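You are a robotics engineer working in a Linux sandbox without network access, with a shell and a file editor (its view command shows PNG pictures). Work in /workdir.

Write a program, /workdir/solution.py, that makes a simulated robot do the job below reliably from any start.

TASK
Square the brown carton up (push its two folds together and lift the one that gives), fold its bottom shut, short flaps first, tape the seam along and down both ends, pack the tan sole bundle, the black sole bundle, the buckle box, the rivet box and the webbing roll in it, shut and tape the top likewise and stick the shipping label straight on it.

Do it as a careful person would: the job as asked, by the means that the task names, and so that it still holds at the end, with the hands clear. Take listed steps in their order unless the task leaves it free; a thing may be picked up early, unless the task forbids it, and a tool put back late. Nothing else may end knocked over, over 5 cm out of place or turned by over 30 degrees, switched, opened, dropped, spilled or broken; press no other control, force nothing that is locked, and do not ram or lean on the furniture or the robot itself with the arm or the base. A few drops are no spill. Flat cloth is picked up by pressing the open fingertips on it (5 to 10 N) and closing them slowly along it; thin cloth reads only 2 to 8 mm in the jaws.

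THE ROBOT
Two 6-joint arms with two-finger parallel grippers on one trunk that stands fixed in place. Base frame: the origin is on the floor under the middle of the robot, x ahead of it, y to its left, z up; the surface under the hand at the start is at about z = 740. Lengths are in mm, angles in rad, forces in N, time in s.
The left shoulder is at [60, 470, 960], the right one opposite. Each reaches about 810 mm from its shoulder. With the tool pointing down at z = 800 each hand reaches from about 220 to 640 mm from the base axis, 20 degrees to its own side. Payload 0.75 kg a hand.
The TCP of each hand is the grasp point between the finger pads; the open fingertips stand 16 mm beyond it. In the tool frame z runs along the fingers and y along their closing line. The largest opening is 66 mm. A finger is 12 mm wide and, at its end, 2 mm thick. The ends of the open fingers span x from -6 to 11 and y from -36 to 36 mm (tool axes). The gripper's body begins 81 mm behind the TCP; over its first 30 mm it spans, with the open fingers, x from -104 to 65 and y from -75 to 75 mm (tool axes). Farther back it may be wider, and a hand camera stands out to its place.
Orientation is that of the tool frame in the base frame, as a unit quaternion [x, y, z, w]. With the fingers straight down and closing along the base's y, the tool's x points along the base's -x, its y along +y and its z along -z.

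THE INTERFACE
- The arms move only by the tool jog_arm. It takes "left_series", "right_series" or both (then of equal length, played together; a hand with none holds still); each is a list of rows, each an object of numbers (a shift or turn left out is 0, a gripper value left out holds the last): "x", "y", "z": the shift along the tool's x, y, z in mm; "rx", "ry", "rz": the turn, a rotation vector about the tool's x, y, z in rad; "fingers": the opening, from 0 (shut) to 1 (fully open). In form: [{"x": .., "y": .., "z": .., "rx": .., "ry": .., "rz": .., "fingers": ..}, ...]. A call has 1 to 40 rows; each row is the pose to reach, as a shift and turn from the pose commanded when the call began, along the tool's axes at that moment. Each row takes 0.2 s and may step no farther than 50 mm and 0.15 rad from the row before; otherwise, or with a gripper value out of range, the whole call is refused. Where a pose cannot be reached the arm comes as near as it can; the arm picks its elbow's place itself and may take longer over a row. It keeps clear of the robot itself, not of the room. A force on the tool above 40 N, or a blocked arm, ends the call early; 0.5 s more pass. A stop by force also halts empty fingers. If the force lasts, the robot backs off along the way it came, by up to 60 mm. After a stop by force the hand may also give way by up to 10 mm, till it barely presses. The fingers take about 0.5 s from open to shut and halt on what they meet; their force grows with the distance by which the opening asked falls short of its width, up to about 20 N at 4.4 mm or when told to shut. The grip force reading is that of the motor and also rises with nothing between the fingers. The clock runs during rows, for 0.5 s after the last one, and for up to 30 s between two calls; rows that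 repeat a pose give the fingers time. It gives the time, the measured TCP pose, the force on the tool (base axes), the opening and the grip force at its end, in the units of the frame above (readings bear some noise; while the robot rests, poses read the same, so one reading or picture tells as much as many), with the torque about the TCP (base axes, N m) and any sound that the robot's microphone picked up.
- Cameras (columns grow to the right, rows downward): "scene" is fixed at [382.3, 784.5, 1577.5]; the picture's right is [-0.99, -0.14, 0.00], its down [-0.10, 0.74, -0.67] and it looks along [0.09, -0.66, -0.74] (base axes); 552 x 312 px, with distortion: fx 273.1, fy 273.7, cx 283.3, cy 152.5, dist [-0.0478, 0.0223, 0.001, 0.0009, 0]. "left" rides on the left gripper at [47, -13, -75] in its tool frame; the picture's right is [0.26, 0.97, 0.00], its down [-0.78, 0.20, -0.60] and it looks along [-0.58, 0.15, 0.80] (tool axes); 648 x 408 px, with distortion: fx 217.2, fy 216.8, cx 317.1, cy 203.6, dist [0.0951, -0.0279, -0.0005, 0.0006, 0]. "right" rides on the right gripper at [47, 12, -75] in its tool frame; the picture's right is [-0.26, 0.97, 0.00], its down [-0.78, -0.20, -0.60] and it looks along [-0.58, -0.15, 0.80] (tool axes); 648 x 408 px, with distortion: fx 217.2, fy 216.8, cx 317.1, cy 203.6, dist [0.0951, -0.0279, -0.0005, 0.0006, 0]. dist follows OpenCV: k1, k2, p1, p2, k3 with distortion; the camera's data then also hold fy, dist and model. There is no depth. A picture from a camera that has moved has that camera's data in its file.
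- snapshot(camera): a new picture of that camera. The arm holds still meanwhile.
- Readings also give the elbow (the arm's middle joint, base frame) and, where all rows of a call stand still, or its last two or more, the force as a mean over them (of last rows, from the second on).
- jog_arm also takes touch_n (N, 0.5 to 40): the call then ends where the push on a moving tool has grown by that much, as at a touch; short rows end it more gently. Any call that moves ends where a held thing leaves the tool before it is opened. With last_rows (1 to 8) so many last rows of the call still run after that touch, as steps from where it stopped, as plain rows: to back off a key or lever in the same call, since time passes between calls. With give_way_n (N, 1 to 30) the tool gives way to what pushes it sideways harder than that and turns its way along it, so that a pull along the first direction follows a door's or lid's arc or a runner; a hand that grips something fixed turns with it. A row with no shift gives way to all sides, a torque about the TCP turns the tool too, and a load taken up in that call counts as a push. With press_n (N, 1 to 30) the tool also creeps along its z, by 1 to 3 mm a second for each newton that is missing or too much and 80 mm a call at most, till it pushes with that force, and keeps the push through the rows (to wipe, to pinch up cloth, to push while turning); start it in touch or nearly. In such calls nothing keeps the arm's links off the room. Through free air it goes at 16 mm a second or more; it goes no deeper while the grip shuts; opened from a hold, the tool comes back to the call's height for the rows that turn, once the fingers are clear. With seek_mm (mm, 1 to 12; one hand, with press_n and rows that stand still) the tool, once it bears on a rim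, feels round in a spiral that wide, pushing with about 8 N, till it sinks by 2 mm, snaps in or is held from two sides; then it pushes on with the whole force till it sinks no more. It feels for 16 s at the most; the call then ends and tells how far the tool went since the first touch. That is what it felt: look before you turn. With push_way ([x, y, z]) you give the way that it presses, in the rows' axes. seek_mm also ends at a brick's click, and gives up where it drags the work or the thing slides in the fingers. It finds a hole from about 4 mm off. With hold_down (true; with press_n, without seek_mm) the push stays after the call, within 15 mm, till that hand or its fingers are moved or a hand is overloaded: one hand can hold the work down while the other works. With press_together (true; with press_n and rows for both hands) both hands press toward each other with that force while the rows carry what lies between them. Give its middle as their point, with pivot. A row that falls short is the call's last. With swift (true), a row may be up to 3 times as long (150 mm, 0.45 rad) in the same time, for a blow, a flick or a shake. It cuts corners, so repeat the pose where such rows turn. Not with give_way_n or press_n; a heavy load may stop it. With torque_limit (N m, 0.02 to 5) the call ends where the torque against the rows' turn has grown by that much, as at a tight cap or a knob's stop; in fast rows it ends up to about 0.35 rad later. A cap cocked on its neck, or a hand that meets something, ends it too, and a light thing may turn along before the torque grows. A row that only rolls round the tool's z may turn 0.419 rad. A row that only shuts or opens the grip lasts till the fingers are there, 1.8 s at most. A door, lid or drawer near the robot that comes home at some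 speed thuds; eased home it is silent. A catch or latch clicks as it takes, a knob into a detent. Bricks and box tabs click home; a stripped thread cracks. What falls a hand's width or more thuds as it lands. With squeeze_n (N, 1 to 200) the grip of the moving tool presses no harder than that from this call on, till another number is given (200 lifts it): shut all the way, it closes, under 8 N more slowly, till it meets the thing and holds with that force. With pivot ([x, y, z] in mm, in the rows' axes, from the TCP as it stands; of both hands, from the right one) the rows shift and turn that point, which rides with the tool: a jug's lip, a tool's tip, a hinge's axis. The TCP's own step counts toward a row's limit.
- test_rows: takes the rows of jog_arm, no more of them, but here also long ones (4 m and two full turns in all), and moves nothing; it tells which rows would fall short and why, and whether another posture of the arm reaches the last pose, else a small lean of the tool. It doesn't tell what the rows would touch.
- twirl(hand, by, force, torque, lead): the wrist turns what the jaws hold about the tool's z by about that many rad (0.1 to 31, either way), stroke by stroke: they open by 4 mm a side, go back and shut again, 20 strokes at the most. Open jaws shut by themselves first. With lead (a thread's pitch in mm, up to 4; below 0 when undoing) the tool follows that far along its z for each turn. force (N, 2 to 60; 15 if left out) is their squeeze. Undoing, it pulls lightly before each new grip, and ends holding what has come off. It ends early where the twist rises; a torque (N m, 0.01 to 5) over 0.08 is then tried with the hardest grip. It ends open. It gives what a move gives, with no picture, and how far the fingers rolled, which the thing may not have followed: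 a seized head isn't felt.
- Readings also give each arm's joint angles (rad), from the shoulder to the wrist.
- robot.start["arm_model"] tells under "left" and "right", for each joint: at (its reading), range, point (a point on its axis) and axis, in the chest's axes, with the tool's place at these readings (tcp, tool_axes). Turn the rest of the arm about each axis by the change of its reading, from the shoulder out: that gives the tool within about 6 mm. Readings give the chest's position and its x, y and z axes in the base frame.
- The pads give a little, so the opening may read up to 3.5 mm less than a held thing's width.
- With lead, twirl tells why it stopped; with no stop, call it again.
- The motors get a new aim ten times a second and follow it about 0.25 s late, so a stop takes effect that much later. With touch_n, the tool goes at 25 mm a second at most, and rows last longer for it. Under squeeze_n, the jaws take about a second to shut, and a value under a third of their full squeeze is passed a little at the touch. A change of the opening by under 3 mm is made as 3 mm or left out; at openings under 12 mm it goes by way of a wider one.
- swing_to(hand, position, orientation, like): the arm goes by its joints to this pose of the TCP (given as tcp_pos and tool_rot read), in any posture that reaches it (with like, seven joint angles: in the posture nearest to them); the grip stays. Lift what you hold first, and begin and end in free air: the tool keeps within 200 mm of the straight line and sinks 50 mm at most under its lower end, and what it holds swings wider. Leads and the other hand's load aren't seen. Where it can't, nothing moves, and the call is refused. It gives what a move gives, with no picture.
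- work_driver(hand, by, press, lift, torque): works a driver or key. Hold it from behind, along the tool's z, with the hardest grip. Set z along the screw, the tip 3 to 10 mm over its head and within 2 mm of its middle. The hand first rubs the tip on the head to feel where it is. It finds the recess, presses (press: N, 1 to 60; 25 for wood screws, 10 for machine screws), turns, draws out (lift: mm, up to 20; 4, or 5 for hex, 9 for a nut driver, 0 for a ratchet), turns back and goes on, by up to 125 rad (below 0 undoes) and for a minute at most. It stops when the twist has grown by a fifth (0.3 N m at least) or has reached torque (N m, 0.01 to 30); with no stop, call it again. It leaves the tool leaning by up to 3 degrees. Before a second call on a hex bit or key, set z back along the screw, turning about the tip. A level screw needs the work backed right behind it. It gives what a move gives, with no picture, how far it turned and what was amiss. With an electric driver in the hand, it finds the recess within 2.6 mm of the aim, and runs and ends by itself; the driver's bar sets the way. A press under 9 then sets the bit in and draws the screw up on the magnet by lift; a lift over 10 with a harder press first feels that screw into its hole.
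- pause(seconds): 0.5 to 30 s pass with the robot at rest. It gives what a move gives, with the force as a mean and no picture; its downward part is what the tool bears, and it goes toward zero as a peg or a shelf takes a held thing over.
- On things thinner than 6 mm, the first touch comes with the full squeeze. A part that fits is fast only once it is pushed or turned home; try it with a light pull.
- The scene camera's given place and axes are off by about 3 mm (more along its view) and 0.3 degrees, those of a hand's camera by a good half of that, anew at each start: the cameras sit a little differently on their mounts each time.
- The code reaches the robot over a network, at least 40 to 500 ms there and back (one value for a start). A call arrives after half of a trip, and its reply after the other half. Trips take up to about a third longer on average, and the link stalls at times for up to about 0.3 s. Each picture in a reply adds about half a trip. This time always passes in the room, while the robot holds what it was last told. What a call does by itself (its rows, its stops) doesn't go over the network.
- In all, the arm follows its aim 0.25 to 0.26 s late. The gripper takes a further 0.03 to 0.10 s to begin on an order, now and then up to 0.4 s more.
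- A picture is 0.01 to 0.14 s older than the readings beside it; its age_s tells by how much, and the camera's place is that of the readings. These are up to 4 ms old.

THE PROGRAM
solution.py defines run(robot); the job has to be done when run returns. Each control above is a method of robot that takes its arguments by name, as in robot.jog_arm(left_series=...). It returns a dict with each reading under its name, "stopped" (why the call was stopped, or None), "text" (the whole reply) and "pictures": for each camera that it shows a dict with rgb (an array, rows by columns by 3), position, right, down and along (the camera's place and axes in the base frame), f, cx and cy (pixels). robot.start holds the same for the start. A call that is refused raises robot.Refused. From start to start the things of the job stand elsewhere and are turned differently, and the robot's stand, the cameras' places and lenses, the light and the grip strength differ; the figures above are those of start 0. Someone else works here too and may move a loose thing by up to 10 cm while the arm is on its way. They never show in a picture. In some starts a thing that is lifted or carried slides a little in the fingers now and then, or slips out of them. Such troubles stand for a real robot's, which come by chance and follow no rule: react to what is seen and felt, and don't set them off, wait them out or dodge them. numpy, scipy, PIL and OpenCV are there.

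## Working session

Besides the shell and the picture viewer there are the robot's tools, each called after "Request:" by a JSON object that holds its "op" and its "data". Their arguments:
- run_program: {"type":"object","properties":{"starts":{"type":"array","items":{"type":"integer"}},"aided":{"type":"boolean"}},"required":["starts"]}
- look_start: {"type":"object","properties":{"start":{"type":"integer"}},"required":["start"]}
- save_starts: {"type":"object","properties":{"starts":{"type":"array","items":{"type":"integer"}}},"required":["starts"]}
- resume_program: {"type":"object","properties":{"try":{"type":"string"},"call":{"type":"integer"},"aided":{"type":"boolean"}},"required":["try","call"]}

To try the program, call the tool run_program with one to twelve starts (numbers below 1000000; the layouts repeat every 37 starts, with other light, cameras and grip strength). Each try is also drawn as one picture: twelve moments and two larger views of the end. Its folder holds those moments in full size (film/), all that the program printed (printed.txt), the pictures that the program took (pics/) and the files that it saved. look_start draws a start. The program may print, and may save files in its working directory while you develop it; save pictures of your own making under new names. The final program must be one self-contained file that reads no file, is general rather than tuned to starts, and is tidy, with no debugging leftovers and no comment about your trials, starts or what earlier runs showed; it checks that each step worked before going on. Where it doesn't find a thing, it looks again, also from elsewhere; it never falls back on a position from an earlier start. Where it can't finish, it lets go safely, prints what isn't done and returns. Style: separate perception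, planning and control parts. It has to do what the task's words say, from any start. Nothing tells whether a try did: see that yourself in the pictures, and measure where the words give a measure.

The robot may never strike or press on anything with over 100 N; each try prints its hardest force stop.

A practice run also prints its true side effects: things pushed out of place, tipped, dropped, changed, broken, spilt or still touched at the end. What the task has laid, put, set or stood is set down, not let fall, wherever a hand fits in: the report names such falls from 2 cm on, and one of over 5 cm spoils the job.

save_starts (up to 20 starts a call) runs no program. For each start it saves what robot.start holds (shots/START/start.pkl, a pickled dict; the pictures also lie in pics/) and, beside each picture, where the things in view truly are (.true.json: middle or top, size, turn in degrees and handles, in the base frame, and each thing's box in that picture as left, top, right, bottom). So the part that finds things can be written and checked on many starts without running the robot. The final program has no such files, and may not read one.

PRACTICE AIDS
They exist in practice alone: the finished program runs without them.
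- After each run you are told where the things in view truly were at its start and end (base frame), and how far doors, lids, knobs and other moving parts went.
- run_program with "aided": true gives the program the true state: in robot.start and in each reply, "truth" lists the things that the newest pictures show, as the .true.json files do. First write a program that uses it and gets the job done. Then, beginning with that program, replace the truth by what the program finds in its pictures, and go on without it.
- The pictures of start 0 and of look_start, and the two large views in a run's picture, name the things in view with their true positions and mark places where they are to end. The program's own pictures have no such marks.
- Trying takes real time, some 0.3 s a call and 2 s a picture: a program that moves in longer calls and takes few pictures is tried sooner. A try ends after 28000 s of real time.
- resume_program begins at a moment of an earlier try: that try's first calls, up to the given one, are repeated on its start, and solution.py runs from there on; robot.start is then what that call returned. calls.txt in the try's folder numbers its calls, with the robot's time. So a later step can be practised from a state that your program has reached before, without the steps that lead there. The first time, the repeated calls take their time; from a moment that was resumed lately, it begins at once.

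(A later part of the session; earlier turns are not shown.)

Request:
{"op": "run_program", "data": {"starts": [448,450,452,458,461,462,463,464,466,471,474,475], "aided": true}}

```text
start 448: the program ran to its end; ended at 1321 s after 713 calls; force stops 0; side effects: none; picture: runs/101_start448/film.png
truly, at the start (base frame, mm): brown carton middle [495.0, 101.0, 742.0], turned -88.0 degrees; tan sole bundle middle [456.0, -230.0, 768.0], turned -85.0 degrees; brown carton inside top [450.0, 99.0, 823.0], turned -88.0 degrees; black sole bundle middle [459.0, -320.0, 768.0], turned -85.0 degrees; buckle box middle [611.0, -216.0, 767.0], turned -92.0 degrees; rivet box middle [614.0, -294.0, 765.0], turned -92.0 degrees; webbing roll middle [602.0, -378.0, 761.0], turned -88.0 degrees; shipping label middle [571.0, 454.0, 824.0], turned -92.0 degrees; brown carton back bottom flap middle [409.0, -62.0, 751.0], turned to 0.0 degrees (shut 90.0, open 0.0); brown carton back wall middle [501.0, -59.0, 751.0], turned to 178.0 degrees (shut 90.0, open 0.0); brown carton left bottom flap middle [406.0, 128.0, 748.0], turned to 0.0 degrees (shut 90.0, open 0.0); brown carton front bottom flap middle [403.0, 97.0, 742.0], turned to 0.0 degrees (shut 90.0, open 0.0); sample board middle [524.0, -303.0, 744.0], turned -88.0 degrees; brown carton left wall middle [493.0, 131.0, 748.0], turned to 2.0 degrees (shut 90.0, open 0.0); brown carton back top flap middle [592.0, -55.0, 751.0], turned to 0.0 degrees (shut 90.0, open 0.0); red tape gun middle [494.0, 308.0, 778.0], turned -2.0 degrees
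truly, at the end (base frame, mm): brown carton middle [442.0, -68.0, 792.0], turned -119.0 degrees; shipping label middle [333.0, -12.0, 845.0], turned -29.0 degrees; red tape gun middle [498.0, 311.0, 778.0], turned -2.0 degrees; tape and label board middle [504.0, 382.0, 744.0], turned -92.0 degrees; brown carton right top flap middle [336.0, -91.0, 839.0], turned to 90.0 degrees (shut 90.0, open 0.0); brown carton right wall middle [316.0, -126.0, 792.0], turned to 89.7 degrees (shut 90.0, open 0.0); sample board middle [524.0, -303.0, 744.0], turned -88.0 degrees; label feeder middle [598.0, 453.0, 786.0], turned -92.0 degrees; brown carton front top flap middle [407.0, -48.0, 843.0], turned to 90.3 degrees (shut 90.0, open 0.0); brown carton left top flap middle [405.0, 34.0, 839.0], turned to 90.0 degrees (shut 90.0, open 0.0); brown carton left wall middle [424.0, 69.0, 792.0], turned to 89.7 degrees (shut 90.0, open 0.0); brown carton back top flap middle [334.0, -9.0, 843.0], turned to 90.2 degrees (shut 90.0, open 0.0)
truly, parts that move: brown carton back bottom flap turns from 90 (shut) to 0 (open) degrees: 0 at the start, -6.1 to 90.3 on the way, 90 at the end; brown carton back wall turns from 90 (shut) to 0 (open) degrees: 178 at the start, 45 to 178 on the way, 90.3 at the end; brown carton left bottom flap turns from 90 (shut) to 0 (open) degrees: 0 at the start, 0 to 134.7 on the way, 89.8 at the end; brown carton front bottom flap turns from 90 (shut) to 0 (open) degrees: 0 at the start, -0.4 to 90.3 on the way, 90 at the end; brown carton left wall turns from 90 (shut) to 0 (open) degrees: 2 at the start, 2 to 135 on the way, 89.7 at the end; brown carton back top flap turns from 90 (shut) to 0 (open) degrees: 0 at the start, -78.9 to 90.3 on the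 way, 90.2 at the end; brown carton right bottom flap turns from 90 (shut) to 0 (open) degrees: -0 at the start, -0.1 to 136.8 on the way, 89.7 at the end; brown carton right wall turns from 90 (shut) to 0 (open) degrees: 2 at the start, 2 to 92.2 on the way, 89.7 at the end
711 finished

start 450: the program ran to its end; ended at 1306 s after 729 calls; force stops 0; side effects: none; picture: runs/101_start450/film.png
truly, at the start (base frame, mm): brown carton middle [353.0, 75.0, 742.0], turned -21.0 degrees; tan sole bundle middle [393.0, -234.0, 768.0], turned -91.0 degrees; brown carton inside top [337.0, 33.0, 823.0], turned -21.0 degrees; black sole bundle middle [387.0, -324.0, 768.0], turned -91.0 degrees; buckle box middle [548.0, -236.0, 767.0], turned -98.0 degrees; rivet box middle [543.0, -314.0, 765.0], turned -98.0 degrees; webbing roll middle [523.0, -396.0, 761.0], turned -94.0 degrees; shipping label middle [494.0, 457.0, 824.0], turned -92.0 degrees; brown carton left top flap middle [356.0, 167.0, 748.0], turned to 0.0 degrees (shut 90.0, open 0.0); brown carton front top flap middle [386.0, 160.0, 742.0], turned to 0.0 degrees (shut 90.0, open 0.0); brown carton left wall middle [325.0, 86.0, 748.0], turned to 2.0 degrees (shut 90.0, open 0.0); red tape gun middle [417.0, 310.0, 778.0], turned -2.0 degrees; brown carton back top flap middle [535.0, 103.0, 751.0], turned to 0.0 degrees (shut 90.0, open 0.0); brown carton back wall middle [502.0, 18.0, 751.0], turned to 178.0 degrees (shut 90.0, open 0.0); brown carton left bottom flap middle [294.0, 4.0, 748.0], turned to 0.0 degrees (shut 90.0, open 0.0); brown carton front bottom flap middle [320.0, -10.0, 742.0], turned to 0.0 degrees (shut 90.0, open 0.0)
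truly, at the end (base frame, mm): brown carton middle [448.0, -73.0, 792.0], turned -125.0 degrees; shipping label middle [348.0, -4.0, 845.0], turned -35.0 degrees; red tape gun middle [418.0, 313.0, 778.0], turned -1.0 degrees; tape and label board middle [426.0, 384.0, 744.0], turned -92.0 degrees; label feeder middle [520.0, 455.0, 786.0], turned -92.0 degrees; sample board middle [453.0, -313.0, 744.0], turned -94.0 degrees; brown carton right top flap middle [340.0, -83.0, 839.0], turned to 90.0 degrees (shut 90.0, open 0.0); brown carton right wall middle [317.0, -116.0, 792.0], turned to 90.0 degrees (shut 90.0, open 0.0); brown carton front top flap middle [415.0, -49.0, 843.0], turned to 90.3 degrees (shut 90.0, open 0.0); brown carton left top flap middle [423.0, 33.0, 839.0], turned to 90.0 degrees (shut 90.0, open 0.0); brown carton left wall middle [446.0, 66.0, 792.0], turned to 90.0 degrees (shut 90.0, open 0.0); brown carton back top flap middle [348.0, -1.0, 843.0], turned to 90.2 degrees (shut 90.0, open 0.0)
truly, parts that move: brown carton left top flap turns from 90 (shut) to 0 (open) degrees: 0 at the start, 0 to 135 on the way, 90 at the end; brown carton front top flap turns from 90 (shut) to 0 (open) degrees: 0 at the start, -74.6 to 90.3 on the way, 90.3 at the end; brown carton left wall turns from 90 (shut) to 0 (open) degrees: 2 at the start, 2 to 135 on the way, 90 at the end; brown carton back top flap turns from 90 (shut) to 0 (open) degrees: 0 at the start, -78.6 to 90.3 on the way, 90.2 at the end; brown carton back wall turns from 90 (shut) to 0 (open) degrees: 178 at the start, 45 to 178 on the way, 90 at the end; brown carton left bottom flap turns from 90 (shut) to 0 (open) degrees: 0 at the start, 0 to 137.2 on the way, 89.8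 at the end; brown carton front bottom flap turns from 90 (shut) to 0 (open) degrees: 0 at the start, -0.7 to 90.3 on the way, 90.1 at the end; brown carton back bottom flap turns from 90 (shut) to 0 (open) degrees: 0 at the start, -6 to 90.3 on the way, 90.1 at the end
727 finished

start 452: the program ran to its end; ended at 1310 s after 715 calls; force stops 0; side effects: none; picture: runs/101_start452/film.png
truly, at the start (base frame, mm): brown carton middle [431.0, 90.0, 742.0], turned -97.0 degrees; tan sole bundle middle [493.0, -246.0, 768.0], turned -94.0 degrees; brown carton inside top [387.0, 96.0, 823.0], turned -97.0 degrees; black sole bundle middle [483.0, -335.0, 768.0], turned -94.0 degrees; buckle box middle [648.0, -257.0, 767.0], turned -101.0 degrees; rivet box middle [639.0, -334.0, 765.0], turned -101.0 degrees; webbing roll middle [614.0, -415.0, 761.0], turned -97.0 degrees; shipping label middle [582.0, 460.0, 824.0], turned -91.0 degrees; brown carton left bottom flap middle [348.0, 131.0, 748.0], turned to 0.0 degrees (shut 90.0, open 0.0); brown carton front bottom flap middle [340.0, 102.0, 742.0], turned to 0.0 degrees (shut 90.0, open 0.0); brown carton back bottom flap middle [321.0, -57.0, 751.0], turned to 0.0 degrees (shut 90.0, open 0.0); brown carton right bottom flap middle [321.0, -87.0, 745.0], turned to -0.0 degrees (shut 90.0, open 0.0); brown carton left wall middle [435.0, 120.0, 748.0], turned to 2.0 degrees (shut 90.0, open 0.0); brown carton back wall middle [411.0, -68.0, 751.0], turned to 178.0 degrees (shut 90.0, open 0.0); brown carton back top flap middle [502.0, -80.0, 751.0], turned to 0.0 degrees (shut 90.0, open 0.0); sample board middle [549.0, -328.0, 744.0], turned -97.0 degrees
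truly, at the end (base frame, mm): brown carton middle [443.0, -69.0, 792.0], turned -122.0 degrees; shipping label middle [338.0, -6.0, 845.0], turned -32.0 degrees; red tape gun middle [516.0, 313.0, 778.0], turned -1.0 degrees; brown carton right top flap middle [336.0, -86.0, 839.0], turned to 90.0 degrees (shut 90.0, open 0.0); tape and label board middle [515.0, 387.0, 744.0], turned -91.0 degrees; brown carton right wall middle [314.0, -121.0, 792.0], turned to 89.5 degrees (shut 90.0, open 0.0); sample board middle [549.0, -328.0, 744.0], turned -97.0 degrees; brown carton front top flap middle [409.0, -47.0, 843.0], turned to 90.3 degrees (shut 90.0, open 0.0); label feeder middle [608.0, 460.0, 786.0], turned -91.0 degrees; brown carton left top flap middle [411.0, 34.0, 839.0], turned to 90.0 degrees (shut 90.0, open 0.0); brown carton left wall middle [433.0, 69.0, 792.0], turned to 89.5 degrees (shut 90.0, open 0.0); brown carton back top flap middle [338.0, -5.0, 843.0], turned to 90.2 degrees (shut 90.0, open 0.0)
truly, parts that move: brown carton left bottom flap turns from 90 (shut) to 0 (open) degrees: 0 at the start, 0 to 136 on the way, 89.8 at the end; brown carton front bottom flap turns from 90 (shut) to 0 (open) degrees: 0 at the start, -0.6 to 90.3 on the way, 90.1 at the end; brown carton back bottom flap turns from 90 (shut) to 0 (open) degrees: 0 at the start, -5.9 to 90.3 on the way, 90 at the end; brown carton right bottom flap turns from 90 (shut) to 0 (open) degrees: -0 at the start, -0 to 139.7 on the way, 89.7 at the end; brown carton left wall turns from 90 (shut) to 0 (open) degrees: 2 at the start, 2 to 135 on the way, 89.5 at the end; brown carton back wall turns from 90 (shut) to 0 (open) degrees: 178 at the start, 45 to 178 on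 the way, 90.5 at the end; brown carton back top flap turns from 90 (shut) to 0 (open) degrees: 0 at the start, -75.9 to 90.3 on the way, 90.2 at the end; brown carton right wall turns from 90 (shut) to 0 (open) degrees: 2 at the start, 2 to 92.7 on the way, 89.5 at the end
713 finished

start 458: the program ran to its end; ended at 1448 s after 743 calls; force stops 0; side effects: none; picture: runs/101_start458/film.png
truly, at the start (base frame, mm): brown carton middle [443.0, 199.0, 742.0], turned -91.0 degrees; tan sole bundle middle [403.0, -127.0, 768.0], turned -87.0 degrees; brown carton inside top [398.0, 200.0, 823.0], turned -91.0 degrees; black sole bundle middle [402.0, -217.0, 768.0], turned -87.0 degrees; buckle box middle [558.0, -120.0, 767.0], turned -94.0 degrees; rivet box middle [557.0, -198.0, 765.0], turned -94.0 degrees; webbing roll middle [542.0, -281.0, 761.0], turned -90.0 degrees; shipping label middle [550.0, 555.0, 824.0], turned -92.0 degrees; brown carton left wall middle [443.0, 229.0, 748.0], turned to 2.0 degrees (shut 90.0, open 0.0); brown carton left bottom flap middle [356.0, 231.0, 748.0], turned to 0.0 degrees (shut 90.0, open 0.0); brown carton front bottom flap middle [352.0, 200.0, 742.0], turned to 0.0 degrees (shut 90.0, open 0.0); brown carton left top flap middle [531.0, 228.0, 748.0], turned to 0.0 degrees (shut 90.0, open 0.0); brown carton front top flap middle [534.0, 198.0, 742.0], turned to 0.0 degrees (shut 90.0, open 0.0); brown carton back bottom flap middle [349.0, 41.0, 751.0], turned to 0.0 degrees (shut 90.0, open 0.0); red tape gun middle [473.0, 408.0, 778.0], turned -2.0 degrees; brown carton back wall middle [441.0, 39.0, 751.0], turned to 178.0 degrees (shut 90.0, open 0.0)
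truly, at the end (base frame, mm): brown carton middle [447.0, 12.0, 792.0], turned -129.0 degrees; shipping label middle [350.0, 85.0, 845.0], turned -39.0 degrees; red tape gun middle [475.0, 408.0, 778.0], turned -3.0 degrees; brown carton left top flap middle [428.0, 118.0, 839.0], turned to 90.0 degrees (shut 90.0, open 0.0); brown carton back top flap middle [350.0, 88.0, 843.0], turned to 90.2 degrees (shut 90.0, open 0.0); tape and label board middle [483.0, 483.0, 744.0], turned -92.0 degrees; brown carton left wall middle [453.0, 150.0, 792.0], turned to 89.4 degrees (shut 90.0, open 0.0); brown carton back wall middle [319.0, 113.0, 792.0], turned to 90.6 degrees (shut 90.0, open 0.0); sample board middle [467.0, -203.0, 744.0], turned -90.0 degrees; label feeder middle [577.0, 554.0, 786.0], turned -92.0 degrees; brown carton front top flap middle [415.0, 37.0, 843.0], turned to 90.3 degrees (shut 90.0, open 0.0); brown carton right top flap middle [338.0, 7.0, 839.0], turned to 90.0 degrees (shut 90.0, open 0.0); brown carton right wall middle [313.0, -25.0, 792.0], turned to 89.4 degrees (shut 90.0, open 0.0)
truly, parts that move: brown carton left wall turns from 90 (shut) to 0 (open) degrees: 2 at the start, 2 to 135 on the way, 89.4 at the end; brown carton left bottom flap turns from 90 (shut) to 0 (open) degrees: 0 at the start, 0 to 136.6 on the way, 89.7 at the end; brown carton front bottom flap turns from 90 (shut) to 0 (open) degrees: 0 at the start, -0.6 to 90.3 on the way, 90.1 at the end; brown carton left top flap turns from 90 (shut) to 0 (open) degrees: 0 at the start, 0 to 133.8 on the way, 90 at the end; brown carton front top flap turns from 90 (shut) to 0 (open) degrees: 0 at the start, -74 to 90.3 on the way, 90.3 at the end; brown carton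 back bottom flap turns from 90 (shut) to 0 (open) degrees: 0 at the start, -5.8 to 90.3 on the way, 90 at the end; brown carton back wall turns from 90 (shut) to 0 (open) degrees: 178 at the start, 45 to 178 on the way, 90.6 at the end; brown carton right wall turns from 90 (shut) to 0 (open) degrees: 2 at the start, 2 to 92.4 on the way, 89.4 at the end
741 finished

start 461: the program ran to its end; ended at 1432 s after 809 calls; force stops 0; side effects: none; picture: runs/101_start461/film.png
truly, at the start (base frame, mm): tan sole bundle middle [491.0, -268.0, 768.0], turned -91.0 degrees; brown carton inside top [438.0, 63.0, 823.0], turned -96.0 degrees; black sole bundle middle [486.0, -358.0, 768.0], turned -91.0 degrees; buckle box middle [646.0, -270.0, 767.0], turned -98.0 degrees; rivet box middle [642.0, -348.0, 765.0], turned -98.0 degrees; webbing roll middle [621.0, -430.0, 761.0], turned -94.0 degrees; shipping label middle [561.0, 408.0, 824.0], turned -89.0 degrees; brown carton left bottom flap middle [398.0, 97.0, 748.0], turned to 0.0 degrees (shut 90.0, open 0.0); brown carton front bottom flap middle [391.0, 68.0, 742.0], turned to 0.0 degrees (shut 90.0, open 0.0); sample board middle [551.0, -348.0, 744.0], turned -94.0 degrees; brown carton left wall middle [485.0, 88.0, 748.0], turned to 2.0 degrees (shut 90.0, open 0.0); brown carton right wall middle [461.0, -131.0, 745.0], turned to 2.0 degrees (shut 90.0, open 0.0); brown carton back wall middle [464.0, -101.0, 751.0], turned to 178.0 degrees (shut 90.0, open 0.0); brown carton right bottom flap middle [374.0, -121.0, 745.0], turned to -0.0 degrees (shut 90.0, open 0.0); red tape gun middle [493.0, 257.0, 778.0], turned 1.0 degrees; brown carton back bottom flap middle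 [374.0, -91.0, 751.0], turned to 0.0 degrees (shut 90.0, open 0.0)
truly, at the end (base frame, mm): brown carton middle [451.0, -71.0, 792.0], turned -124.0 degrees; shipping label middle [351.0, -5.0, 845.0], turned -34.0 degrees; red tape gun middle [495.0, 258.0, 778.0], turned 1.0 degrees; tape and label board middle [498.0, 332.0, 744.0], turned -89.0 degrees; brown carton right top flap middle [344.0, -84.0, 839.0], turned to 90.0 degrees (shut 90.0, open 0.0); brown carton right wall middle [321.0, -117.0, 792.0], turned to 90.0 degrees (shut 90.0, open 0.0); label feeder middle [588.0, 408.0, 786.0], turned -89.0 degrees; sample board middle [551.0, -348.0, 744.0], turned -93.0 degrees; brown carton front top flap middle [418.0, -48.0, 843.0], turned to 90.3 degrees (shut 90.0, open 0.0); brown carton left top flap middle [424.0, 34.0, 839.0], turned to 90.0 degrees (shut 90.0, open 0.0); brown carton left wall middle [447.0, 67.0, 792.0], turned to 90.0 degrees (shut 90.0, open 0.0); brown carton back top flap middle [350.0, -2.0, 843.0], turned to 90.2 degrees (shut 90.0, open 0.0)
truly, parts that move: brown carton left bottom flap turns from 90 (shut) to 0 (open) degrees: 0 at the start, 0 to 132.3 on the way, 89.8 at the end; brown carton front bottom flap turns from 90 (shut) to 0 (open) degrees: 0 at the start, -1 to 90.3 on the way, 90 at the end; brown carton left wall turns from 90 (shut) to 0 (open) degrees: 2 at the start, 2 to 135 on the way, 90 at the end; brown carton right wall turns from 90 (shut) to 0 (open) degrees: 2 at the start, 2 to 92.3 on the way, 90 at the end; brown carton back wall turns from 90 (shut) to 0 (open) degrees: 178 at the start, 45 to 178 on the way, 90 at the end; brown carton right bottom flap turns from 90 (shut) to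 0 (open) degrees: -0 at the start, -0.1 to 140.3 on the way, 89.7 at the end; brown carton back bottom flap turns from 90 (shut) to 0 (open) degrees: 0 at the start, -5.6 to 90.3 on the way, 90 at the end; brown carton left top flap turns from 90 (shut) to 0 (open) degrees: 0 at the start, 0 to 135.5 on the way, 90 at the end
123 Trouble: neither fold gives
807 finished

start 462: the program ran to its end; ended at 1300 s after 731 calls; force stops 0; side effects: none; picture: runs/101_start462/film.png
truly, at the start (base frame, mm): tan sole bundle middle [514.0, -185.0, 768.0], turned -93.0 degrees; brown carton inside top [461.0, 152.0, 823.0], turned -100.0 degrees; black sole bundle middle [504.0, -275.0, 768.0], turned -93.0 degrees; buckle box middle [669.0, -195.0, 767.0], turned -100.0 degrees; rivet box middle [660.0, -272.0, 765.0], turned -100.0 degrees; webbing roll middle [636.0, -353.0, 761.0], turned -96.0 degrees; shipping label middle [625.0, 510.0, 824.0], turned -90.0 degrees; brown carton left bottom flap middle [424.0, 189.0, 748.0], turned to 0.0 degrees (shut 90.0, open 0.0); brown carton front bottom flap middle [415.0, 160.0, 742.0], turned to 0.0 degrees (shut 90.0, open 0.0); brown carton back bottom flap middle [387.0, 3.0, 751.0], turned to 0.0 degrees (shut 90.0, open 0.0); brown carton left wall middle [510.0, 174.0, 748.0], turned to 2.0 degrees (shut 90.0, open 0.0); brown carton back wall middle [477.0, -13.0, 751.0], turned to 178.0 degrees (shut 90.0, open 0.0); brown carton left top flap middle [596.0, 159.0, 748.0], turned to 0.0 degrees (shut 90.0, open 0.0); brown carton front top flap middle [595.0, 129.0, 742.0], turned to 0.0 degrees (shut 90.0, open 0.0); red tape gun middle [554.0, 360.0, 778.0], turned 0.0 degrees
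truly, at the end (base frame, mm): brown carton middle [481.0, -68.0, 792.0], turned -127.0 degrees; shipping label middle [381.0, 2.0, 845.0], turned -37.0 degrees; brown carton right top flap middle [372.0, -76.0, 839.0], turned to 90.0 degrees (shut 90.0, open 0.0); brown carton right wall middle [348.0, -109.0, 792.0], turned to 88.9 degrees (shut 90.0, open 0.0); red tape gun middle [559.0, 362.0, 778.0], turned -1.0 degrees; tape and label board middle [560.0, 435.0, 744.0], turned -90.0 degrees; sample board middle [567.0, -276.0, 744.0], turned -94.0 degrees; brown carton front top flap middle [449.0, -44.0, 843.0], turned to 90.3 degrees (shut 90.0, open 0.0); brown carton left top flap middle [459.0, 36.0, 839.0], turned to 90.0 degrees (shut 90.0, open 0.0); brown carton back top flap middle [381.0, 4.0, 843.0], turned to 90.2 degrees (shut 90.0, open 0.0); brown carton left wall middle [482.0, 69.0, 792.0], turned to 88.9 degrees (shut 90.0, open 0.0); brown carton back wall middle [349.0, 28.0, 792.0], turned to 91.1 degrees (shut 90.0, open 0.0)
truly, parts that move: brown carton left bottom flap turns from 90 (shut) to 0 (open) degrees: 0 at the start, 0 to 132.1 on the way, 89.7 at the end; brown carton front bottom flap turns from 90 (shut) to 0 (open) degrees: 0 at the start, -2 to 90.3 on the way, 90 at the end; brown carton back bottom flap turns from 90 (shut) to 0 (open) degrees: 0 at the start, -5.7 to 90.3 on the way, 90 at the end; brown carton left wall turns from 90 (shut) to 0 (open) degrees: 2 at the start, 2 to 135 on the way, 88.9 at the end; brown carton back wall turns from 90 (shut) to 0 (open) degrees: 178 at the start, 45 to 178 on the way, 91.1 at the end; brown carton left top flap turns from 90 (shut) to 0 (open) degrees: 0 at the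 start, -1 to 135 on the way, 90 at the end; brown carton front top flap turns from 90 (shut) to 0 (open) degrees: 0 at the start, -71.8 to 90.3 on the way, 90.3 at the end; brown carton right bottom flap turns from 90 (shut) to 0 (open) degrees: -0 at the start, -0 to 128.9 on the way, 89.7 at the end
729 finished

start 463: the program ran to its end; ended at 1513 s after 736 calls; force stops 0; side effects: none; picture: runs/101_start463/film.png
truly, at the start (base frame, mm): tan sole bundle middle [345.0, -328.0, 768.0], turned -83.0 degrees; brown carton inside top [325.0, 5.0, 823.0], turned -91.0 degrees; black sole bundle middle [351.0, -418.0, 768.0], turned -83.0 degrees; buckle box middle [499.0, -310.0, 767.0], turned -90.0 degrees; rivet box middle [504.0, -388.0, 765.0], turned -90.0 degrees; webbing roll middle [495.0, -471.0, 761.0], turned -86.0 degrees; shipping label middle [485.0, 355.0, 824.0], turned -91.0 degrees; brown carton left wall middle [370.0, 34.0, 748.0], turned to 2.0 degrees (shut 90.0, open 0.0); brown carton left bottom flap middle [283.0, 35.0, 748.0], turned to 0.0 degrees (shut 90.0, open 0.0); brown carton front bottom flap middle [279.0, 5.0, 742.0], turned to 0.0 degrees (shut 90.0, open 0.0); brown carton left top flap middle [458.0, 34.0, 748.0], turned to 0.0 degrees (shut 90.0, open 0.0); brown carton front top flap middle [461.0, 3.0, 742.0], turned to 0.0 degrees (shut 90.0, open 0.0); red tape gun middle [411.0, 206.0, 778.0], turned -1.0 degrees; sample board middle [415.0, -399.0, 744.0], turned -86.0 degrees; brown carton right wall middle [368.0, -186.0, 745.0], turned to 2.0 degrees (shut 90.0, open 0.0); brown carton back wall middle [368.0, -156.0, 751.0], turned to 178.0 degrees (shut 90.0, open 0.0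)
truly, at the end (base frame, mm): brown carton middle [441.0, -101.0, 792.0], turned -131.0 degrees; shipping label middle [347.0, -26.0, 845.0], turned -42.0 degrees; sample board middle [415.0, -399.0, 744.0], turned -86.0 degrees; label feeder middle [512.0, 354.0, 786.0], turned -91.0 degrees; tape and label board middle [419.0, 281.0, 744.0], turned -91.0 degrees; red tape gun middle [416.0, 207.0, 778.0], turned 0.0 degrees; brown carton right top flap middle [332.0, -100.0, 839.0], turned to 90.0 degrees (shut 90.0, open 0.0); brown carton right wall middle [305.0, -131.0, 792.0], turned to 89.8 degrees (shut 90.0, open 0.0); brown carton front top flap middle [410.0, -74.0, 843.0], turned to 90.3 degrees (shut 90.0, open 0.0); brown carton back top flap middle [348.0, -20.0, 843.0], turned to 90.2 degrees (shut 90.0, open 0.0); brown carton left top flap middle [426.0, 6.0, 839.0], turned to 90.0 degrees (shut 90.0, open 0.0)
truly, parts that move: brown carton left wall turns from 90 (shut) to 0 (open) degrees: 2 at the start, 2 to 135 on the way, 89.8 at the end; brown carton left bottom flap turns from 90 (shut) to 0 (open) degrees: 0 at the start, 0 to 135.1 on the way, 89.7 at the end; brown carton front bottom flap turns from 90 (shut) to 0 (open) degrees: 0 at the start, -0.9 to 90.3 on the way, 90 at the end; brown carton left top flap turns from 90 (shut) to 0 (open) degrees: 0 at the start, 0 to 135.6 on the way, 90 at the end; brown carton front top flap turns from 90 (shut) to 0 (open) degrees: 0 at the start, -77.6 to 90.3 on the way, 90.3 at the end; brown carton right wall turns from 90 (shut) to 0 (open) degrees: 2 at the start, 2 to 92.2 on the way, 89.8 at the end; brown carton back wall turns from 90 (shut) to 0 (open) degrees: 178 at the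 start, 45 to 178 on the way, 90.2 at the end; brown carton back top flap turns from 90 (shut) to 0 (open) degrees: 0 at the start, -78.5 to 90.3 on the way, 90.2 at the end
734 finished

start 464: the program ran to its end; ended at 1475 s after 825 calls; force stops 0; side effects: none; picture: runs/101_start464/film.png
truly, at the start (base frame, mm): brown carton middle [378.0, 48.0, 742.0], turned -87.0 degrees; tan sole bundle middle [359.0, -280.0, 768.0], turned -82.0 degrees; brown carton inside top [333.0, 46.0, 823.0], turned -87.0 degrees; black sole bundle middle [367.0, -370.0, 768.0], turned -82.0 degrees; buckle box middle [513.0, -259.0, 767.0], turned -89.0 degrees; rivet box middle [519.0, -337.0, 765.0], turned -89.0 degrees; webbing roll middle [511.0, -421.0, 761.0], turned -85.0 degrees; shipping label middle [503.0, 409.0, 824.0], turned -92.0 degrees; brown carton left bottom flap middle [288.0, 73.0, 748.0], turned to 0.0 degrees (shut 90.0, open 0.0); brown carton front bottom flap middle [286.0, 43.0, 742.0], turned to 0.0 degrees (shut 90.0, open 0.0); brown carton left wall middle [376.0, 79.0, 748.0], turned to 2.0 degrees (shut 90.0, open 0.0); sample board middle [430.0, -349.0, 744.0], turned -85.0 degrees; brown carton back bottom flap middle [296.0, -117.0, 751.0], turned to 0.0 degrees (shut 90.0, open 0.0); brown carton left top flap middle [463.0, 84.0, 748.0], turned to 0.0 degrees (shut 90.0, open 0.0); brown carton front top flap middle [469.0, 54.0, 742.0], turned to 0.0 degrees (shut 90.0, open 0.0); brown carton back wall middle [387.0, -111.0, 751.0], turned to 178.0 degrees (shut 90.0, open 0.0)
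truly, at the end (base frame, mm): brown carton middle [445.0, -74.0, 792.0], turned -128.0 degrees; shipping label middle [349.0, -9.0, 845.0], turned -38.0 degrees; sample board middle [430.0, -349.0, 744.0], turned -85.0 degrees; red tape gun middle [438.0, 264.0, 778.0], turned 0.0 degrees; tape and label board middle [436.0, 336.0, 744.0], turned -92.0 degrees; label feeder middle [529.0, 409.0, 786.0], turned -92.0 degrees; brown carton right top flap middle [337.0, -81.0, 839.0], turned to 90.0 degrees (shut 90.0, open 0.0); brown carton right wall middle [312.0, -113.0, 792.0], turned to 90.0 degrees (shut 90.0, open 0.0); brown carton front top flap middle [413.0, -50.0, 843.0], turned to 90.3 degrees (shut 90.0, open 0.0); brown carton left top flap middle [424.0, 32.0, 839.0], turned to 90.0 degrees (shut 90.0, open 0.0); brown carton left wall middle [448.0, 64.0, 792.0], turned to 90.0 degrees (shut 90.0, open 0.0); brown carton back top flap middle [348.0, 1.0, 843.0], turned to 90.2 degrees (shut 90.0, open 0.0); brown carton back wall middle [315.0, 26.0, 792.0], turned to 90.0 degrees (shut 90.0, open 0.0)
truly, parts that move: brown carton left bottom flap turns from 90 (shut) to 0 (open) degrees: 0 at the start, 0 to 133.3 on the way, 89.8 at the end; brown carton front bottom flap turns from 90 (shut) to 0 (open) degrees: 0 at the start, -0.6 to 90.3 on the way, 90 at the end; brown carton left wall turns from 90 (shut) to 0 (open) degrees: 2 at the start, 2 to 135 on the way, 90 at the end; brown carton back bottom flap turns from 90 (shut) to 0 (open) degrees: 0 at the start, -5.1 to 90.3 on the way, 90 at the end; brown carton left top flap turns from 90 (shut) to 0 (open) degrees: 0 at the start, 0 to 134.5 on the way, 90 at the end; brown carton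 front top flap turns from 90 (shut) to 0 (open) degrees: 0 at the start, -75.3 to 90.3 on the way, 90.3 at the end; brown carton back wall turns from 90 (shut) to 0 (open) degrees: 178 at the start, 45 to 178 on the way, 90 at the end; brown carton back top flap turns from 90 (shut) to 0 (open) degrees: 0 at the start, -79.7 to 90.3 on the way, 90.2 at the end
823 finished

start 466: the program ran to its end; ended at 1491 s after 772 calls; force stops 0; side effects: none; picture: runs/101_start466/film.png
truly, at the start (base frame, mm): tan sole bundle middle [381.0, -439.0, 768.0], turned -4.0 degrees; brown carton inside top [439.0, 65.0, 823.0], turned -96.0 degrees; black sole bundle middle [470.0, -449.0, 768.0], turned -4.0 degrees; buckle box middle [391.0, -284.0, 767.0], turned -11.0 degrees; rivet box middle [469.0, -293.0, 765.0], turned -11.0 degrees; webbing roll middle [549.0, -317.0, 761.0], turned -7.0 degrees; shipping label middle [575.0, 410.0, 824.0], turned -90.0 degrees; brown carton left bottom flap middle [400.0, 100.0, 748.0], turned to 0.0 degrees (shut 90.0, open 0.0); brown carton front bottom flap middle [393.0, 70.0, 742.0], turned to 0.0 degrees (shut 90.0, open 0.0); brown carton back bottom flap middle [375.0, -89.0, 751.0], turned to 0.0 degrees (shut 90.0, open 0.0); brown carton back wall middle [466.0, -99.0, 751.0], turned to 178.0 degrees (shut 90.0, open 0.0); brown carton left wall middle [487.0, 90.0, 748.0], turned to 2.0 degrees (shut 90.0, open 0.0); sample board middle [463.0, -383.0, 744.0], turned -7.0 degrees; brown carton back top flap middle [557.0, -109.0, 751.0], turned to 0.0 degrees (shut 90.0, open 0.0); brown carton left top flap middle [574.0, 81.0, 748.0], turned to 0.0 degrees (shut 90.0, open 0.0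); brown carton front top flap middle [574.0, 50.0, 742.0], turned to 0.0 degrees (shut 90.0, open 0.0)
truly, at the end (base frame, mm): brown carton middle [449.0, -74.0, 792.0], turned -125.0 degrees; shipping label middle [348.0, -9.0, 845.0], turned -35.0 degrees; sample board middle [463.0, -383.0, 744.0], turned -7.0 degrees; brown carton right top flap middle [342.0, -86.0, 839.0], turned to 89.9 degrees (shut 90.0, open 0.0); tape and label board middle [510.0, 335.0, 744.0], turned -90.0 degrees; red tape gun middle [510.0, 263.0, 778.0], turned 0.0 degrees; brown carton right wall middle [319.0, -119.0, 792.0], turned to 90.1 degrees (shut 90.0, open 0.0); label feeder middle [601.0, 410.0, 786.0], turned -90.0 degrees; brown carton front top flap middle [416.0, -50.0, 843.0], turned to 90.1 degrees (shut 90.0, open 0.0); brown carton left top flap middle [422.0, 32.0, 839.0], turned to 89.9 degrees (shut 90.0, open 0.0); brown carton left wall middle [445.0, 65.0, 792.0], turned to 90.1 degrees (shut 90.0, open 0.0); brown carton back top flap middle [348.0, -3.0, 843.0], turned to 90.2 degrees (shut 90.0, open 0.0)
truly, parts that move: brown carton left bottom flap turns from 90 (shut) to 0 (open) degrees: 0 at the start, 0 to 131.2 on the way, 89.7 at the end; brown carton front bottom flap turns from 90 (shut) to 0 (open) degrees: 0 at the start, -0.9 to 90.3 on the way, 90.1 at the end; brown carton back bottom flap turns from 90 (shut) to 0 (open) degrees: 0 at the start, -5.7 to 90.3 on the way, 90 at the end; brown carton back wall turns from 90 (shut) to 0 (open) degrees: 178 at the start, 45 to 178 on the way, 89.9 at the end; brown carton left wall turns from 90 (shut) to 0 (open) degrees: 2 at the start, 2 to 135 on the way, 90.1 at the end; brown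 carton back top flap turns from 90 (shut) to 0 (open) degrees: 0 at the start, -80 to 90.3 on the way, 90.2 at the end; brown carton left top flap turns from 90 (shut) to 0 (open) degrees: 0 at the start, 0 to 136.5 on the way, 89.9 at the end; brown carton front top flap turns from 90 (shut) to 0 (open) degrees: 0 at the start, -74.4 to 90.3 on the way, 90.1 at the end
478 Trouble: a move was stopped: stopped in row 4 (right hand): the held thing left the tool; the commanded pose is now the measured one
770 finished

start 471: the program ran to its end; ended at 1284 s after 700 calls; force stops 0; side effects: none; picture: runs/101_start471/film.png
truly, at the start (base frame, mm): brown carton middle [471.0, 93.0, 742.0], turned -93.0 degrees; tan sole bundle middle [479.0, -243.0, 768.0], turned -95.0 degrees; brown carton inside top [427.0, 95.0, 823.0], turned -93.0 degrees; black sole bundle middle [466.0, -332.0, 768.0], turned -95.0 degrees; buckle box middle [633.0, -257.0, 767.0], turned -102.0 degrees; rivet box middle [622.0, -334.0, 765.0], turned -102.0 degrees; webbing roll middle [596.0, -414.0, 761.0], turned -98.0 degrees; shipping label middle [595.0, 449.0, 824.0], turned -96.0 degrees; brown carton left bottom flap middle [386.0, 128.0, 748.0], turned to 0.0 degrees (shut 90.0, open 0.0); brown carton front bottom flap middle [380.0, 98.0, 742.0], turned to 0.0 degrees (shut 90.0, open 0.0); brown carton back bottom flap middle [372.0, -62.0, 751.0], turned to 0.0 degrees (shut 90.0, open 0.0); brown carton left wall middle [473.0, 123.0, 748.0], turned to 2.0 degrees (shut 90.0, open 0.0); brown carton back wall middle [463.0, -67.0, 751.0], turned to 178.0 degrees (shut 90.0, open 0.0); brown carton left top flap middle [560.0, 119.0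, 748.0], turned to 0.0 degrees (shut 90.0, open 0.0); brown carton front top flap middle [563.0, 89.0, 742.0], turned to 0.0 degrees (shut 90.0, open 0.0); brown carton back top flap middle [555.0, -71.0, 751.0], turned to 0.0 degrees (shut 90.0, open 0.0)
truly, at the end (base frame, mm): brown carton middle [450.0, -76.0, 792.0], turned -129.0 degrees; shipping label middle [355.0, -3.0, 845.0], turned -40.0 degrees; red tape gun middle [512.0, 306.0, 778.0], turned -6.0 degrees; tape and label board middle [523.0, 381.0, 744.0], turned -96.0 degrees; brown carton right top flap middle [340.0, -80.0, 839.0], turned to 90.0 degrees (shut 90.0, open 0.0); sample board middle [533.0, -327.0, 744.0], turned -98.0 degrees; brown carton right wall middle [315.0, -111.0, 792.0], turned to 89.4 degrees (shut 90.0, open 0.0); brown carton front top flap middle [418.0, -50.0, 843.0], turned to 90.3 degrees (shut 90.0, open 0.0); label feeder middle [621.0, 447.0, 786.0], turned -96.0 degrees; brown carton left top flap middle [431.0, 30.0, 839.0], turned to 90.0 degrees (shut 90.0, open 0.0); brown carton left wall middle [457.0, 62.0, 792.0], turned to 89.4 degrees (shut 90.0, open 0.0); brown carton back top flap middle [354.0, 1.0, 843.0], turned to 90.2 degrees (shut 90.0, open 0.0); brown carton back wall middle [322.0, 26.0, 792.0], turned to 90.6 degrees (shut 90.0, open 0.0)
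truly, parts that move: brown carton left bottom flap turns from 90 (shut) to 0 (open) degrees: 0 at the start, 0 to 130.6 on the way, 89.7 at the end; brown carton front bottom flap turns from 90 (shut) to 0 (open) degrees: 0 at the start, -0.6 to 90.3 on the way, 90.1 at the end; brown carton back bottom flap turns from 90 (shut) to 0 (open) degrees: 0 at the start, -7.4 to 90.3 on the way, 90 at the end; brown carton left wall turns from 90 (shut) to 0 (open) degrees: 2 at the start, 2 to 135 on the way, 89.4 at the end; brown carton back wall turns from 90 (shut) to 0 (open) degrees: 178 at the start, 45 to 178 on the way, 90.6 at the end; brown carton left top flap turns from 90 (shut) to 0 (open) degrees: 0 at the start, 0 to 134.4 on the way, 90 at the end; brown carton front top flap turns from 90 (shut) to 0 (open) degrees: 0 at the start, -72.8 to 90.3 on the way, 90.3 at the end; brown carton back top flap turns from 90 (shut) to 0 (open) degrees: 0 at the start, -76.3 to 90.3 on the way, 90.2 at the end
698 finished

start 474: the program ran to its end; ended at 1778 s after 946 calls; force stops 0; side effects: none; picture: runs/101_start474/film.png
truly, at the start (base frame, mm): brown carton middle [411.0, 9.0, 742.0], turned -86.0 degrees; tan sole bundle middle [404.0, -336.0, 768.0], turned -91.0 degrees; brown carton inside top [366.0, 6.0, 823.0], turned -86.0 degrees; black sole bundle middle [398.0, -426.0, 768.0], turned -91.0 degrees; buckle box middle [559.0, -338.0, 767.0], turned -98.0 degrees; rivet box middle [554.0, -416.0, 765.0], turned -98.0 degrees; webbing roll middle [533.0, -498.0, 761.0], turned -94.0 degrees; shipping label middle [525.0, 360.0, 824.0], turned -90.0 degrees; brown carton left bottom flap middle [321.0,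 33.0, 748.0], turned to 0.0 degrees (shut 90.0, open 0.0); brown carton front bottom flap middle [320.0, 2.0, 742.0], turned to 0.0 degrees (shut 90.0, open 0.0); brown carton right bottom flap middle [337.0, -187.0, 745.0], turned to -0.0 degrees (shut 90.0, open 0.0); brown carton left wall middle [409.0, 39.0, 748.0], turned to 2.0 degrees (shut 90.0, open 0.0); sample board middle [464.0, -415.0, 744.0], turned -94.0 degrees; brown carton back bottom flap middle [331.0, -157.0, 751.0], turned to 0.0 degrees (shut 90.0, open 0.0); brown carton back wall middle [422.0, -151.0, 751.0], turned to 178.0 degrees (shut 90.0, open 0.0); brown carton left top flap middle [496.0, 45.0, 748.0], turned to 0.0 degrees (shut 90.0, open 0.0)
truly, at the end (base frame, mm): brown carton middle [450.0, -98.0, 792.0], turned -131.0 degrees; shipping label middle [358.0, -21.0, 845.0], turned -41.0 degrees; sample board middle [463.0, -415.0, 744.0], turned -94.0 degrees; tape and label board middle [460.0, 285.0, 744.0], turned -90.0 degrees; label feeder middle [551.0, 360.0, 786.0], turned -90.0 degrees; brown carton right top flap middle [343.0, -99.0, 839.0], turned to 90.0 degrees (shut 90.0, open 0.0); red tape gun middle [453.0, 211.0, 778.0], turned 1.0 degrees; brown carton right wall middle [316.0, -129.0, 792.0], turned to 90.6 degrees (shut 90.0, open 0.0); brown carton front top flap middle [419.0, -72.0, 843.0], turned to 90.3 degrees (shut 90.0, open 0.0); brown carton back top flap middle [358.0, -17.0, 843.0], turned to 90.2 degrees (shut 90.0, open 0.0); brown carton left top flap middle [435.0, 10.0, 839.0], turned to 90.0 degrees (shut 90.0, open 0.0)
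truly, parts that move: brown carton left bottom flap turns from 90 (shut) to 0 (open) degrees: 0 at the start, -0.3 to 129.1 on the way, 89.8 at the end; brown carton front bottom flap turns from 90 (shut) to 0 (open) degrees: 0 at the start, 0 to 90.3 on the way, 89.9 at the end; brown carton right bottom flap turns from 90 (shut) to 0 (open) degrees: -0 at the start, -0 to 140.5 on the way, 89.7 at the end; brown carton left wall turns from 90 (shut) to 0 (open) degrees: 2 at the start, 2 to 135 on the way, 90.6 at the end; brown carton back bottom flap turns from 90 (shut) to 0 (open) degrees: 0 at the start, -8.8 to 90.3 on the way, 90 at the end; brown carton back wall turns from 90 (shut) to 0 (open) degrees: 178 at the start, 45 to 178 on the way, 89.4 at the end; brown carton left top flap turns from 90 (shut) to 0 (open) degrees: 0 at the start, 0 to 135.7 on the way, 90 at the end; brown carton back top flap turns from 90 (shut) to 0 (open) degrees: 0 at the start, -79.3 to 90.3 on the way, 90.2 at the end
730 Trouble: the long flaps do not stay folded
944 finished

start 475: the program ran to its end; ended at 1445 s after 738 calls; force stops 0; side effects: none; picture: runs/101_start475/film.png
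truly, at the start (base frame, mm): brown carton middle [366.0, -30.0, 742.0], turned -89.0 degrees; tan sole bundle middle [357.0, -346.0, 768.0], turned -87.0 degrees; brown carton inside top [322.0, -31.0, 823.0], turned -89.0 degrees; black sole bundle middle [357.0, -436.0, 768.0], turned -87.0 degrees; buckle box middle [512.0, -339.0, 767.0], turned -94.0 degrees; rivet box middle [512.0, -417.0, 765.0], turned -94.0 degrees; webbing roll middle [497.0, -500.0, 761.0], turned -90.0 degrees; shipping label middle [486.0, 360.0, 824.0], turned -88.0 degrees; brown carton left wall middle [366.0, 0.0, 748.0], turned to 2.0 degrees (shut 90.0, open 0.0); brown carton left bottom flap middle [278.0, -2.0, 748.0], turned to 0.0 degrees (shut 90.0, open 0.0); brown carton front bottom flap middle [275.0, -32.0, 742.0], turned to 0.0 degrees (shut 90.0, open 0.0); brown carton left top flap middle [453.0, 1.0, 748.0], turned to 0.0 degrees (shut 90.0, open 0.0); brown carton front top flap middle [458.0, -29.0, 742.0], turned to 0.0 degrees (shut 90.0, open 0.0); brown carton back wall middle [369.0, -190.0, 751.0], turned to 178.0 degrees (shut 90.0, open 0.0); red tape gun middle [419.0, 209.0, 778.0], turned 2.0 degrees; brown carton back bottom flap middle [278.0, -192.0, 751.0], turned to 0.0 degrees (shut 90.0, open 0.0)
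truly, at the end (base frame, mm): brown carton middle [440.0, -94.0, 792.0], turned -129.0 degrees; shipping label middle [344.0, -22.0, 845.0], turned -38.0 degrees; sample board middle [422.0, -422.0, 744.0], turned -90.0 degrees; label feeder middle [513.0, 361.0, 786.0], turned -88.0 degrees; tape and label board middle [424.0, 284.0, 744.0], turned -88.0 degrees; red tape gun middle [424.0, 212.0, 778.0], turned 4.0 degrees; brown carton right top flap middle [331.0, -99.0, 839.0], turned to 90.0 degrees (shut 90.0, open 0.0); brown carton right wall middle [306.0, -131.0, 792.0], turned to 89.7 degrees (shut 90.0, open 0.0); brown carton front top flap middle [408.0, -69.0, 843.0], turned to 90.3 degrees (shut 90.0, open 0.0); brown carton back top flap middle [343.0, -18.0, 843.0], turned to 90.2 degrees (shut 90.0, open 0.0); brown carton left top flap middle [420.0, 12.0, 839.0], turned to 90.0 degrees (shut 90.0, open 0.0); brown carton left wall middle [445.0, 44.0, 792.0], turned to 89.7 degrees (shut 90.0, open 0.0)
truly, parts that move: brown carton left wall turns from 90 (shut) to 0 (open) degrees: 2 at the start, 2 to 135 on the way, 89.7 at the end; brown carton left bottom flap turns from 90 (shut) to 0 (open) degrees: 0 at the start, 0 to 133.3 on the way, 89.7 at the end; brown carton front bottom flap turns from 90 (shut) to 0 (open) degrees: 0 at the start, -0.8 to 90.3 on the way, 90 at the end; brown carton left top flap turns from 90 (shut) to 0 (open) degrees: 0 at the start, 0 to 135.8 on the way, 90 at the end; brown carton front top flap turns from 90 (shut) to 0 (open) degrees: 0 at the start, -74.7 to 90.3 on the way, 90.3 at the end; brown carton back wall turns from 90 (shut) to 0 (open) degrees: 178 at the start, 45 to 178 on the way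, 90.3 at the end; brown carton back bottom flap turns from 90 (shut) to 0 (open) degrees: 0 at the start, -5.7 to 90.3 on the way, 90 at the end; brown carton right bottom flap turns from 90 (shut) to 0 (open) degrees: -0 at the start, -0.1 to 137.7 on the way, 89.7 at the end
736 finished
```

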